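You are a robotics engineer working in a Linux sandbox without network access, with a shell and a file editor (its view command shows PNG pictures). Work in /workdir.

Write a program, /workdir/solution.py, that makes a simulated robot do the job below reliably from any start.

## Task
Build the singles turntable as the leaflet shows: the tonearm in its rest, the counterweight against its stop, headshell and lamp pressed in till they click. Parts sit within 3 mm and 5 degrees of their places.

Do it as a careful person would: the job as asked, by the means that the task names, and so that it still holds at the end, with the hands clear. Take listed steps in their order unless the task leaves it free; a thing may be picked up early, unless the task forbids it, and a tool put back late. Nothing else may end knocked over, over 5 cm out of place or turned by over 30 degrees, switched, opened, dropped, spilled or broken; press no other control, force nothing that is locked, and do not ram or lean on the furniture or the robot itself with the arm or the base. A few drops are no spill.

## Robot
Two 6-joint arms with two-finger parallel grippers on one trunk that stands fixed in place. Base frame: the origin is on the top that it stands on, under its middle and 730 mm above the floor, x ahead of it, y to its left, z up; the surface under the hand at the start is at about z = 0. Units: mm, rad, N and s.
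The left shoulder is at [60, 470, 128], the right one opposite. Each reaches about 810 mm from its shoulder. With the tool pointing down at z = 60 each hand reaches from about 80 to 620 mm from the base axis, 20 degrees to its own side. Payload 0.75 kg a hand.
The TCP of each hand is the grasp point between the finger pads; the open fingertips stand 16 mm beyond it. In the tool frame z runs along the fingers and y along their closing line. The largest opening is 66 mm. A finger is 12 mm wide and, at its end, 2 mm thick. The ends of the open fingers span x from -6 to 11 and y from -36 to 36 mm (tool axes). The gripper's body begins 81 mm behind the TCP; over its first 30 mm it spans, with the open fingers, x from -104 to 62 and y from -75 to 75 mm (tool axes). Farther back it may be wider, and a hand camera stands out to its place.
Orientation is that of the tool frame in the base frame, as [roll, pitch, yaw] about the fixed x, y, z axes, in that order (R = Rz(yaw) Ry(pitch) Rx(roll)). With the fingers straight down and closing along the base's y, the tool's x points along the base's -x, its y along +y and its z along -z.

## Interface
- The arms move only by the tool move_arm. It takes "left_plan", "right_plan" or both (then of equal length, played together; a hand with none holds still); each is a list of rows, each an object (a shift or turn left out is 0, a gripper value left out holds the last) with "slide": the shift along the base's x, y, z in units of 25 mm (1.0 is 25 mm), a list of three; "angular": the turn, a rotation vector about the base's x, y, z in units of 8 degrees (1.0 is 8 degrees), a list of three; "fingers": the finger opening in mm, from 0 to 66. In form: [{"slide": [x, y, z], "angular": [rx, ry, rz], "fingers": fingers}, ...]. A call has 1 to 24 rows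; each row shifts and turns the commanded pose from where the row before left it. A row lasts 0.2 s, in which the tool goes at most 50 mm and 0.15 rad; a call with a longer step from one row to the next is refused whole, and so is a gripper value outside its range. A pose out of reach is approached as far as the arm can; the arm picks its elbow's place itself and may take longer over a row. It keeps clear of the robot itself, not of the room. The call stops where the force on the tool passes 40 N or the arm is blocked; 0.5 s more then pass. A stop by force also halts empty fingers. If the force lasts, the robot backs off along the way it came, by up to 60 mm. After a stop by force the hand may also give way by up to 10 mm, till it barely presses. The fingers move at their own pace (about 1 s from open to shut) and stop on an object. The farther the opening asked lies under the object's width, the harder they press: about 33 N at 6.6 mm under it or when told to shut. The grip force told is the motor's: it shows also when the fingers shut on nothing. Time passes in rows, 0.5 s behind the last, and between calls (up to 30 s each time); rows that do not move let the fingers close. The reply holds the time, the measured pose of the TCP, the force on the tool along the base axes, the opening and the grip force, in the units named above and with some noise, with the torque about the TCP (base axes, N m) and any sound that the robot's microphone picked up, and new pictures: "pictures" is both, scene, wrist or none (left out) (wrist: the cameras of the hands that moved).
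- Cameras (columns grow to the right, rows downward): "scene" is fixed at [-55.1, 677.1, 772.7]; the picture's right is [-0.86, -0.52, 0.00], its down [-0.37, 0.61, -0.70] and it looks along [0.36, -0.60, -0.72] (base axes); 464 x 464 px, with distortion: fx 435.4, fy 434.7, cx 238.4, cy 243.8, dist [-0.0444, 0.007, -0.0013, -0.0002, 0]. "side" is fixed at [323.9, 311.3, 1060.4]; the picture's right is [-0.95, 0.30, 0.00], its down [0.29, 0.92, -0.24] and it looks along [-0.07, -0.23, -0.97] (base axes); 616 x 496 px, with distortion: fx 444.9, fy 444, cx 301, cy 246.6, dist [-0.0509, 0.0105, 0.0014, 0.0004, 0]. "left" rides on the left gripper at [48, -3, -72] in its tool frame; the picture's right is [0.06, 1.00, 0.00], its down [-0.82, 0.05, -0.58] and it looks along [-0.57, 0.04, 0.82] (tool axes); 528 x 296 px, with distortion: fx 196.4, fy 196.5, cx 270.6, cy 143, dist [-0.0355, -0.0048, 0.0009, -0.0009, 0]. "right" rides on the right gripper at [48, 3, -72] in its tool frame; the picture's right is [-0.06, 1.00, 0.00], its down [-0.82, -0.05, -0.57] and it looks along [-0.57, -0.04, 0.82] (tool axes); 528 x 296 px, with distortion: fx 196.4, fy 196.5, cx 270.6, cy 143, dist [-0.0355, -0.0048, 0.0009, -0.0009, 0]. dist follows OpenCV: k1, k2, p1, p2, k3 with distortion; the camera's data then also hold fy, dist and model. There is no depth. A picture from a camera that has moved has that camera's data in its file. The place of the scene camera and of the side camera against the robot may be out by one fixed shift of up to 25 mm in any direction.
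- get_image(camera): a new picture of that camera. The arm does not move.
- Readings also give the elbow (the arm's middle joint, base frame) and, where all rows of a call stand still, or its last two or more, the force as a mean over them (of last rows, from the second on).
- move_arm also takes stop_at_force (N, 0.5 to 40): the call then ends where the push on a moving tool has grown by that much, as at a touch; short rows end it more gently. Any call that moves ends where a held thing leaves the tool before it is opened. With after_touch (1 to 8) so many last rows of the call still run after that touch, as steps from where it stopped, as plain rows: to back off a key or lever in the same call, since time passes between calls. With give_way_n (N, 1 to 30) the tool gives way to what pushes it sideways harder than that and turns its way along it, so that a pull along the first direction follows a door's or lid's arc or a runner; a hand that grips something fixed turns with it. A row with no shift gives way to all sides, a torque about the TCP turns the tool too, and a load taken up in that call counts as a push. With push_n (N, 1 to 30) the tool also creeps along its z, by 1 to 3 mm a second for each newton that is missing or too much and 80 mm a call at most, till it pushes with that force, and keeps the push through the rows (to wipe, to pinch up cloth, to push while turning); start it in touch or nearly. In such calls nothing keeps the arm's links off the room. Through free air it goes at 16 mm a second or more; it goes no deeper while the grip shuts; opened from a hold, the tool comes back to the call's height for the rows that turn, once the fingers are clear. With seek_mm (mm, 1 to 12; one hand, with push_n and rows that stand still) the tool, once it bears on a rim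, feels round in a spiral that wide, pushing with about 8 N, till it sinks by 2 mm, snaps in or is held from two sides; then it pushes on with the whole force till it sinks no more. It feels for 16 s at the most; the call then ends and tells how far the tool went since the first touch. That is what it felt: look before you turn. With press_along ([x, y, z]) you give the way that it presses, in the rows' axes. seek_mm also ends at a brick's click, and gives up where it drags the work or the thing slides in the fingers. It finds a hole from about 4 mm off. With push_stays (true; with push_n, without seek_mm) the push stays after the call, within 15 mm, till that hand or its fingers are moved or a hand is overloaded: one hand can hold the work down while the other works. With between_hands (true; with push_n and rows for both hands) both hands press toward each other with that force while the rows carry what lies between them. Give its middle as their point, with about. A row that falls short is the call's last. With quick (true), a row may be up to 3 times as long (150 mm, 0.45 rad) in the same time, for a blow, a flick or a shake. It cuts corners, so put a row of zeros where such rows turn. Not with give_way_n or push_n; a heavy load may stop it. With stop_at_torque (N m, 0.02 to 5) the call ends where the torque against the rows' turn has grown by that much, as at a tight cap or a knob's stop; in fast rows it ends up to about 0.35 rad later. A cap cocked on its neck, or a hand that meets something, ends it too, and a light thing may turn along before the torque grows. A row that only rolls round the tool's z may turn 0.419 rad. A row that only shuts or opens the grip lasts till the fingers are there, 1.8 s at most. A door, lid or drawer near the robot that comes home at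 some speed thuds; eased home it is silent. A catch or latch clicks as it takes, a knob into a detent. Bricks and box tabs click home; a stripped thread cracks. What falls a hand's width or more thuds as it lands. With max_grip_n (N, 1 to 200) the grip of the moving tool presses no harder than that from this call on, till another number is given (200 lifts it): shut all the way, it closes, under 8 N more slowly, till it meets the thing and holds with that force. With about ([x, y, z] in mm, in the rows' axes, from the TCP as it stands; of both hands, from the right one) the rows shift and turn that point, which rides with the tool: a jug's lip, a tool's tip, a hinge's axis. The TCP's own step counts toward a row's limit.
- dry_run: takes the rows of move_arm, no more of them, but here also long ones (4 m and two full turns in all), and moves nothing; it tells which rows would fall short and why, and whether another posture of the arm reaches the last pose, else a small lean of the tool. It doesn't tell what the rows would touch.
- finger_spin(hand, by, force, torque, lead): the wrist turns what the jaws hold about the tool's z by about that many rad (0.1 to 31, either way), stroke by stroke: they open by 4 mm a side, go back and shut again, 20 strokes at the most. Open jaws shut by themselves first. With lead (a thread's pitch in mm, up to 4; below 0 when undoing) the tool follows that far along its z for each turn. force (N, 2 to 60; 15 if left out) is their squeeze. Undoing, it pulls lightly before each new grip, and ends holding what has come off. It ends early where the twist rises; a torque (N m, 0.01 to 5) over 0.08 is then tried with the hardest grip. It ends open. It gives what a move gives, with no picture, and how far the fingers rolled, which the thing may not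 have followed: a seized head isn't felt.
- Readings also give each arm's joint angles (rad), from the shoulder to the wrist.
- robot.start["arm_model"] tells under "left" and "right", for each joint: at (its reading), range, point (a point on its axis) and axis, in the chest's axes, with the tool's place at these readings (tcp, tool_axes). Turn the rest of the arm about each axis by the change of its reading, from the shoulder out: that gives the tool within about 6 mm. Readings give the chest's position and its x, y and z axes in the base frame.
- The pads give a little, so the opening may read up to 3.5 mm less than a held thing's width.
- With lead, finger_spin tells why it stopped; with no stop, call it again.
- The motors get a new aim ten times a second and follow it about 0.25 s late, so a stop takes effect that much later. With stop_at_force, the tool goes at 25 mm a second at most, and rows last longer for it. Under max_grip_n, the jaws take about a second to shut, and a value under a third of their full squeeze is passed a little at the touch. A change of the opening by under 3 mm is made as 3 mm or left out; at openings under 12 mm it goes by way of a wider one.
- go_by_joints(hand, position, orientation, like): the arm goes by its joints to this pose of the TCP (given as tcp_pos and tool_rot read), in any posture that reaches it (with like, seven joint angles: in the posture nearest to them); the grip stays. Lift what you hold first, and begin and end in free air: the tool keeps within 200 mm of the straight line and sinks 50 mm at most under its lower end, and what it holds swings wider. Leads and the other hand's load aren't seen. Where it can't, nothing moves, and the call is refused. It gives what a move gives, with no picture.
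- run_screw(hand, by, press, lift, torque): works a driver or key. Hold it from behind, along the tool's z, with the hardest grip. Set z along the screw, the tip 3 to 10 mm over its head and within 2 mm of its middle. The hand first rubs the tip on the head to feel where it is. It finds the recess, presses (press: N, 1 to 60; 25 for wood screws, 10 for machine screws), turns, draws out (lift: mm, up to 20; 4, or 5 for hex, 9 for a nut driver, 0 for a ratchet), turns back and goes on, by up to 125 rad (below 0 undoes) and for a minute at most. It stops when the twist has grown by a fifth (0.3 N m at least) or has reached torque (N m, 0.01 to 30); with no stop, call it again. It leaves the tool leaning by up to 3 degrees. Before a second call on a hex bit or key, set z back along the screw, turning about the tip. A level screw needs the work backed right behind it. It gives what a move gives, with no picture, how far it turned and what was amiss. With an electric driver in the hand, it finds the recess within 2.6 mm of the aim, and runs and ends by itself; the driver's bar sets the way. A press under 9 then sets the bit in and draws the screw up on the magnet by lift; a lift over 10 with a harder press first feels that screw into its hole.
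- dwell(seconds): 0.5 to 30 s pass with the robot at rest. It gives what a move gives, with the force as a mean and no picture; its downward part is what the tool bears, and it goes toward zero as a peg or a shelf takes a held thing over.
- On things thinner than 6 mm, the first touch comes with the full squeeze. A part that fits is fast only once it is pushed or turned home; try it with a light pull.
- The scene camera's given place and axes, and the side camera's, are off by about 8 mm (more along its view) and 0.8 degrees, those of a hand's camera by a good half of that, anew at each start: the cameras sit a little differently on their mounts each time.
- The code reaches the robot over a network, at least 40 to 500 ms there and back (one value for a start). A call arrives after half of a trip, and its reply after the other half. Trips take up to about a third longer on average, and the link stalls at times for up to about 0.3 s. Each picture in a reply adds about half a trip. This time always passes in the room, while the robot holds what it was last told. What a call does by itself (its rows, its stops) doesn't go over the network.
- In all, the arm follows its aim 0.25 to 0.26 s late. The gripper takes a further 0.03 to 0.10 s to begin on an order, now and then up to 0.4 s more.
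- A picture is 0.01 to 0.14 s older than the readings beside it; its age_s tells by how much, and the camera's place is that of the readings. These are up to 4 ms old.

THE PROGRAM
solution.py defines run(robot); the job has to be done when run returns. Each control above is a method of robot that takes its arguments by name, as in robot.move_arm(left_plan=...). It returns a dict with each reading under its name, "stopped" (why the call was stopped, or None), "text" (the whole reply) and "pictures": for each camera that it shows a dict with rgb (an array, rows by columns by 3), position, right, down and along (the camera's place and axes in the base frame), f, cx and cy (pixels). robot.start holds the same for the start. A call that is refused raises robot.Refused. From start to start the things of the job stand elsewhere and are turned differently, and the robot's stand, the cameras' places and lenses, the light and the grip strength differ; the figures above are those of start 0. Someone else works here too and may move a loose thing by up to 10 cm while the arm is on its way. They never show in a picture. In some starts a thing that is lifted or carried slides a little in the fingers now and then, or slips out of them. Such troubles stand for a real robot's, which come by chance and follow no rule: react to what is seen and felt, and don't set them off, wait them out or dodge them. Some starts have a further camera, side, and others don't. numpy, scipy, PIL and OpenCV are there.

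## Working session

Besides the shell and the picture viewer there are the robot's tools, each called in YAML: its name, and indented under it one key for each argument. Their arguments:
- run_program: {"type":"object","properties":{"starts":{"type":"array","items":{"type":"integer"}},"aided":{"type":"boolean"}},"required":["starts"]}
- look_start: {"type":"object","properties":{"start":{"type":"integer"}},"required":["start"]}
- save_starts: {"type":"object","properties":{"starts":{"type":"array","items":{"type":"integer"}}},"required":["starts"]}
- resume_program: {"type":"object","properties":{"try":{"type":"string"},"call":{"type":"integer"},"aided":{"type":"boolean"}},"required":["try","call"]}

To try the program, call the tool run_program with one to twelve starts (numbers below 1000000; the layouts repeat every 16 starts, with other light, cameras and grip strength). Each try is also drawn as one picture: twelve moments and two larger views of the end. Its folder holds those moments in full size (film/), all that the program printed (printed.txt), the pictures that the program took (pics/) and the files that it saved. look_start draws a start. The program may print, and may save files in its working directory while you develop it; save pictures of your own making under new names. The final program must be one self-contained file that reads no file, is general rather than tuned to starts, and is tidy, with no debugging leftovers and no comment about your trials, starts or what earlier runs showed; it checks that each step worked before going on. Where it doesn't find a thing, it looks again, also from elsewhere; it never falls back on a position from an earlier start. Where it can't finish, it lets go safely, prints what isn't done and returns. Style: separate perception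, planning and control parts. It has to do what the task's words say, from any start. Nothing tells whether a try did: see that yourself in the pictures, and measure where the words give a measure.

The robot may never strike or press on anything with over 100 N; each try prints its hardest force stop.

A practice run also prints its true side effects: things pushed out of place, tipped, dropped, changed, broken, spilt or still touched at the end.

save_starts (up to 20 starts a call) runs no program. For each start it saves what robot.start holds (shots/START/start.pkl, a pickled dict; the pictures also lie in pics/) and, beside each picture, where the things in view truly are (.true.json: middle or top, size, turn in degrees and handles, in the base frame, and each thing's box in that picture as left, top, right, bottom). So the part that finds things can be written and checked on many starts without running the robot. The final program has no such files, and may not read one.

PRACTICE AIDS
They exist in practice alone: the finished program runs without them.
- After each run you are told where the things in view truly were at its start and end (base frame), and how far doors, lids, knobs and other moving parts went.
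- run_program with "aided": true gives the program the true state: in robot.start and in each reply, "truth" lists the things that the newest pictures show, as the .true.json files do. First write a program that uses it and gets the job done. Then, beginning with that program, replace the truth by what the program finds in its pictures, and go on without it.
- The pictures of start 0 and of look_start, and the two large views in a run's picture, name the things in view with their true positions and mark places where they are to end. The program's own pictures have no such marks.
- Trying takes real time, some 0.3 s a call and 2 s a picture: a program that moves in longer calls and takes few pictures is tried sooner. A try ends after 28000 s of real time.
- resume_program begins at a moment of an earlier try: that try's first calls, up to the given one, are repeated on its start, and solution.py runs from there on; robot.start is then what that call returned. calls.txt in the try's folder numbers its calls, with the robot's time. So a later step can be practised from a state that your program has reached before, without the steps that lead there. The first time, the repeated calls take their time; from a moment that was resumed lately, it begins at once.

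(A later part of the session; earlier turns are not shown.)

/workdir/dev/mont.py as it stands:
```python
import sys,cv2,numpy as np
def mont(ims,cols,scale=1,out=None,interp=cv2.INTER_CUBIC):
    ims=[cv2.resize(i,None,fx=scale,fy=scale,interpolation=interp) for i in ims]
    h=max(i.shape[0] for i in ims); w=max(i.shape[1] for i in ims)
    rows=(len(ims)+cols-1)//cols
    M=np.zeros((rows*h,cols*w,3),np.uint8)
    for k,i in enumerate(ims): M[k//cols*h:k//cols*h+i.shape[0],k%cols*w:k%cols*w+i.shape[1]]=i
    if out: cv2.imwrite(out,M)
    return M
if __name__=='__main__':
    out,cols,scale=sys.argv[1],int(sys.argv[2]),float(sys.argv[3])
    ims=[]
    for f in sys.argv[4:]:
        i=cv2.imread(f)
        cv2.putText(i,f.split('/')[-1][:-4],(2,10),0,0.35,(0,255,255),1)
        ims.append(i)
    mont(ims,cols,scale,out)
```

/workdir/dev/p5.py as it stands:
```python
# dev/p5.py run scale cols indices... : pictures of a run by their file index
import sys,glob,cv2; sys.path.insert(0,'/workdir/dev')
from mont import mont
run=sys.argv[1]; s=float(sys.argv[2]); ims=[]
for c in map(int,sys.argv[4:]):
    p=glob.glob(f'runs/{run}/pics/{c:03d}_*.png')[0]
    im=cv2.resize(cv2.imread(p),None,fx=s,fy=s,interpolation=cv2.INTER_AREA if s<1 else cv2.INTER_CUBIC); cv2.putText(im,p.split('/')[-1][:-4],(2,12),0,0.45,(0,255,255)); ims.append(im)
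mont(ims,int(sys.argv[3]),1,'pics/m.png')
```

View /workdir/pics/m.png

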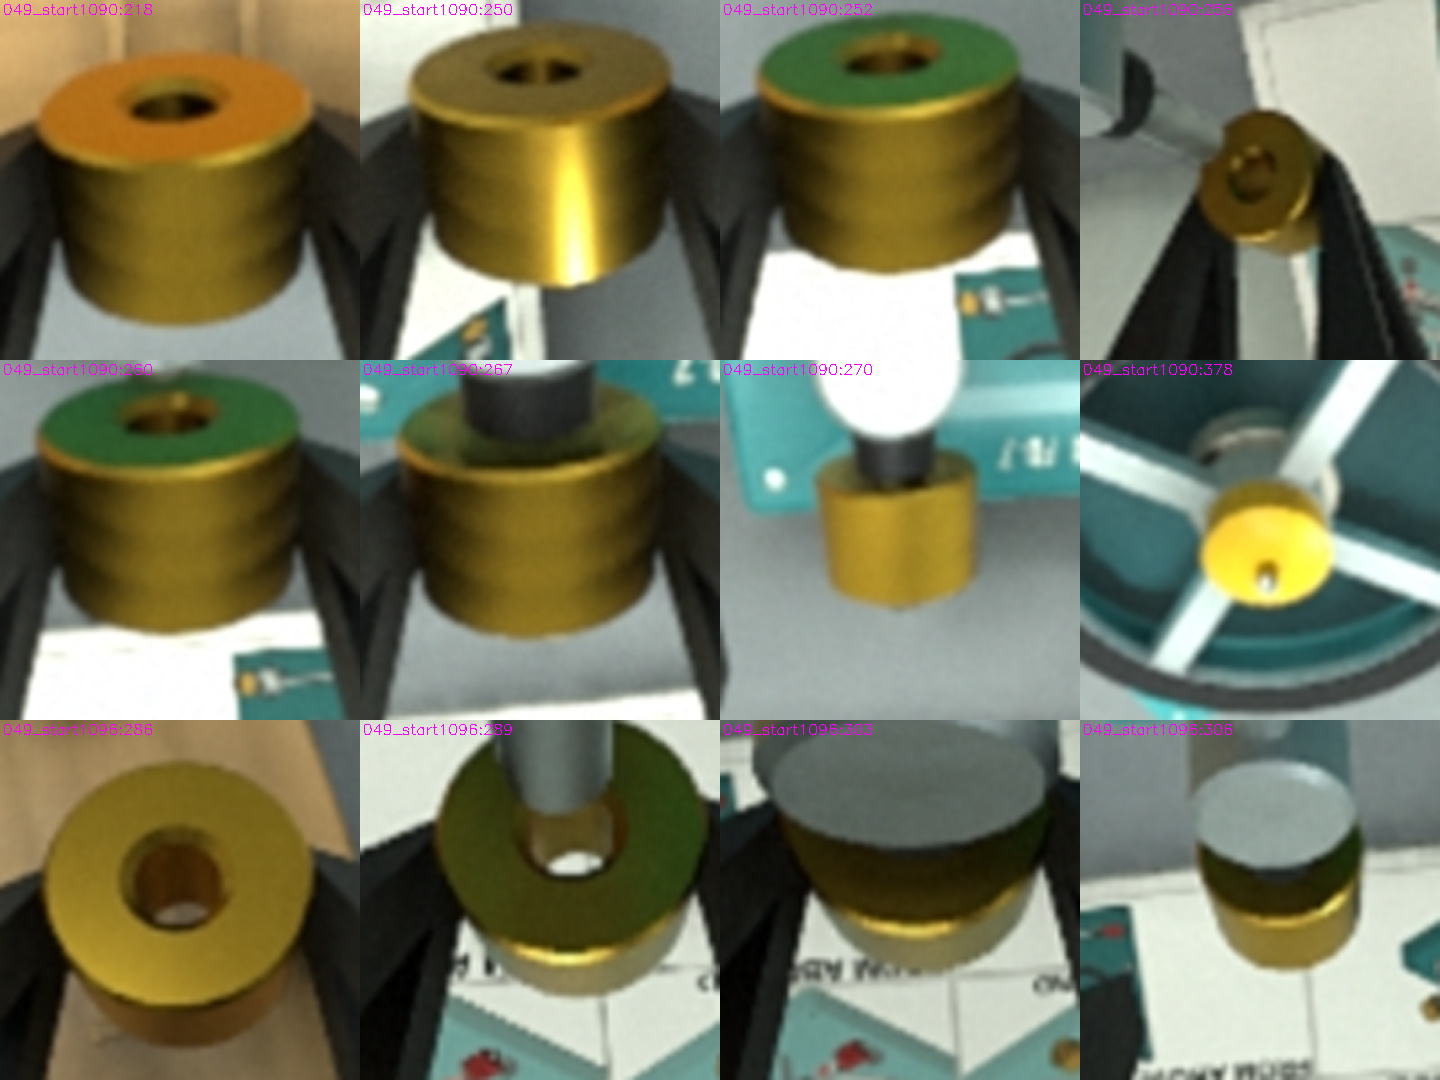

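```bash
cd /workdir && python dev/p5.py 049_start1096 1.4 2 306 409 411 413
```

```text
(no output)
```

View /workdir/pics/m.png

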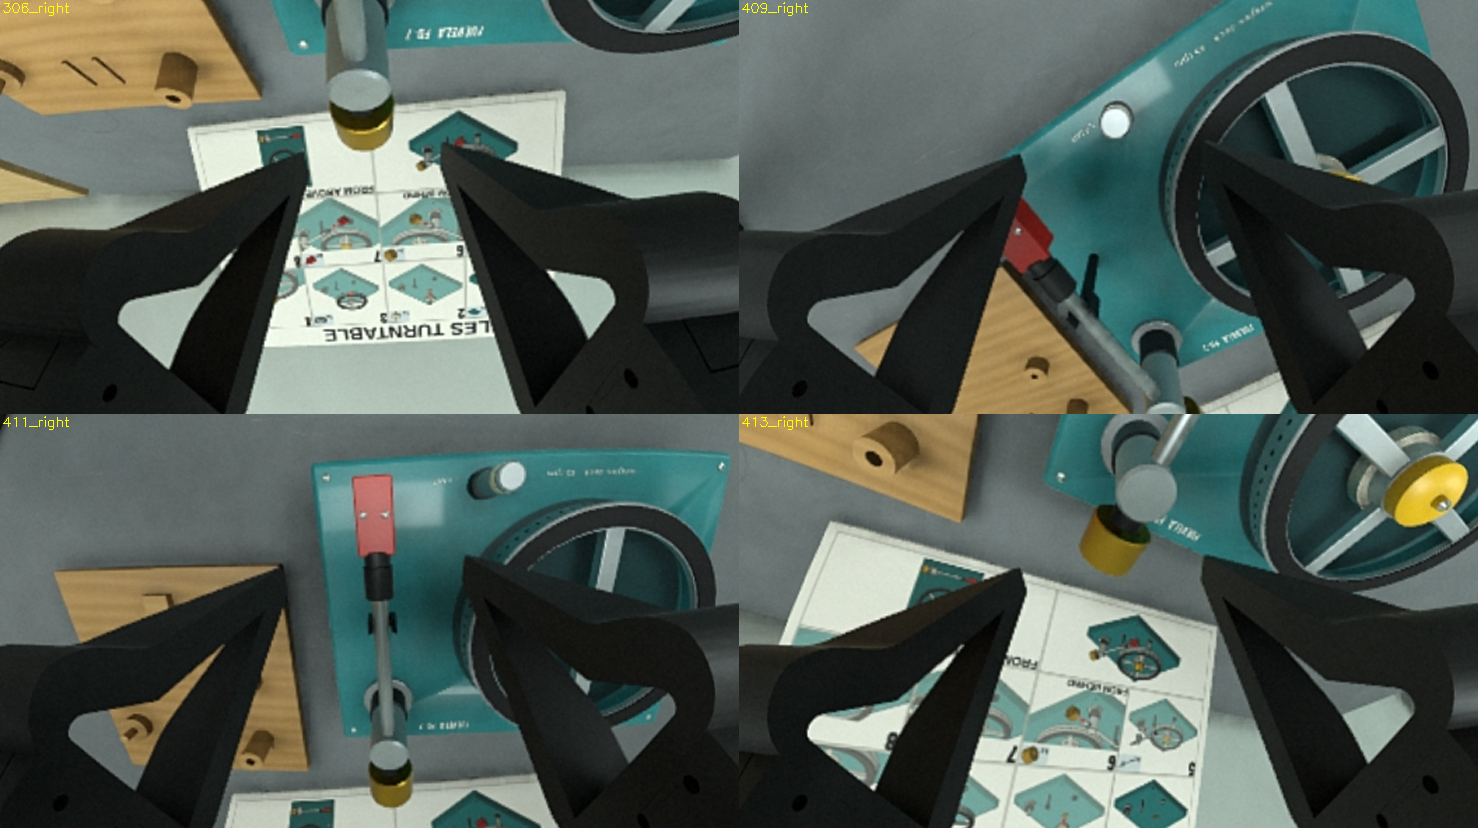

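```bash
cd /workdir && cmp solution.py dev/solution_043.py && echo "solution.py is the tested build" && cat runs/04[349]_start*/printed.txt | sort | uniq -c | sort -rn; echo "tries with a drop:"; grep -l "slipped out" runs/04[349]_start*/printed.txt | wc -l; echo "tries with a shift:"; grep -l "has shifted" runs/04[349]_start*/printed.txt | wc -l; ls -d runs/04[349]_start* | wc -l
```

```text
solution.py is the tested build
     36 The turntable is built.
      8 Trouble: the lamp has shifted in the fingers.
      5 Trouble: the tonearm has slipped out of the fingers.
      4 Trouble: the tonearm has shifted in the fingers.
      4 Trouble: the fingers have not got hold of the tonearm.
      2 Trouble: there is no room to put the tonearm down.
      2 Trouble: the weight has slipped out of the fingers.
      2 Trouble: the fingers have not got hold of the lamp.
      1 Trouble: the weight is no longer where it was.
      1 Trouble: the weight has shifted in the fingers.
      1 Trouble: the tonearm does not lie in the fingers as it should.
      1 Trouble: the hub has slipped out of the fingers.
      1 Trouble: the hub has shifted in the fingers.
      1 Trouble: the adapter is no longer where it was.
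      1 Trouble: the adapter does not lie in the fingers as it should.
tries with a drop:
7
tries with a shift:
12
36
```

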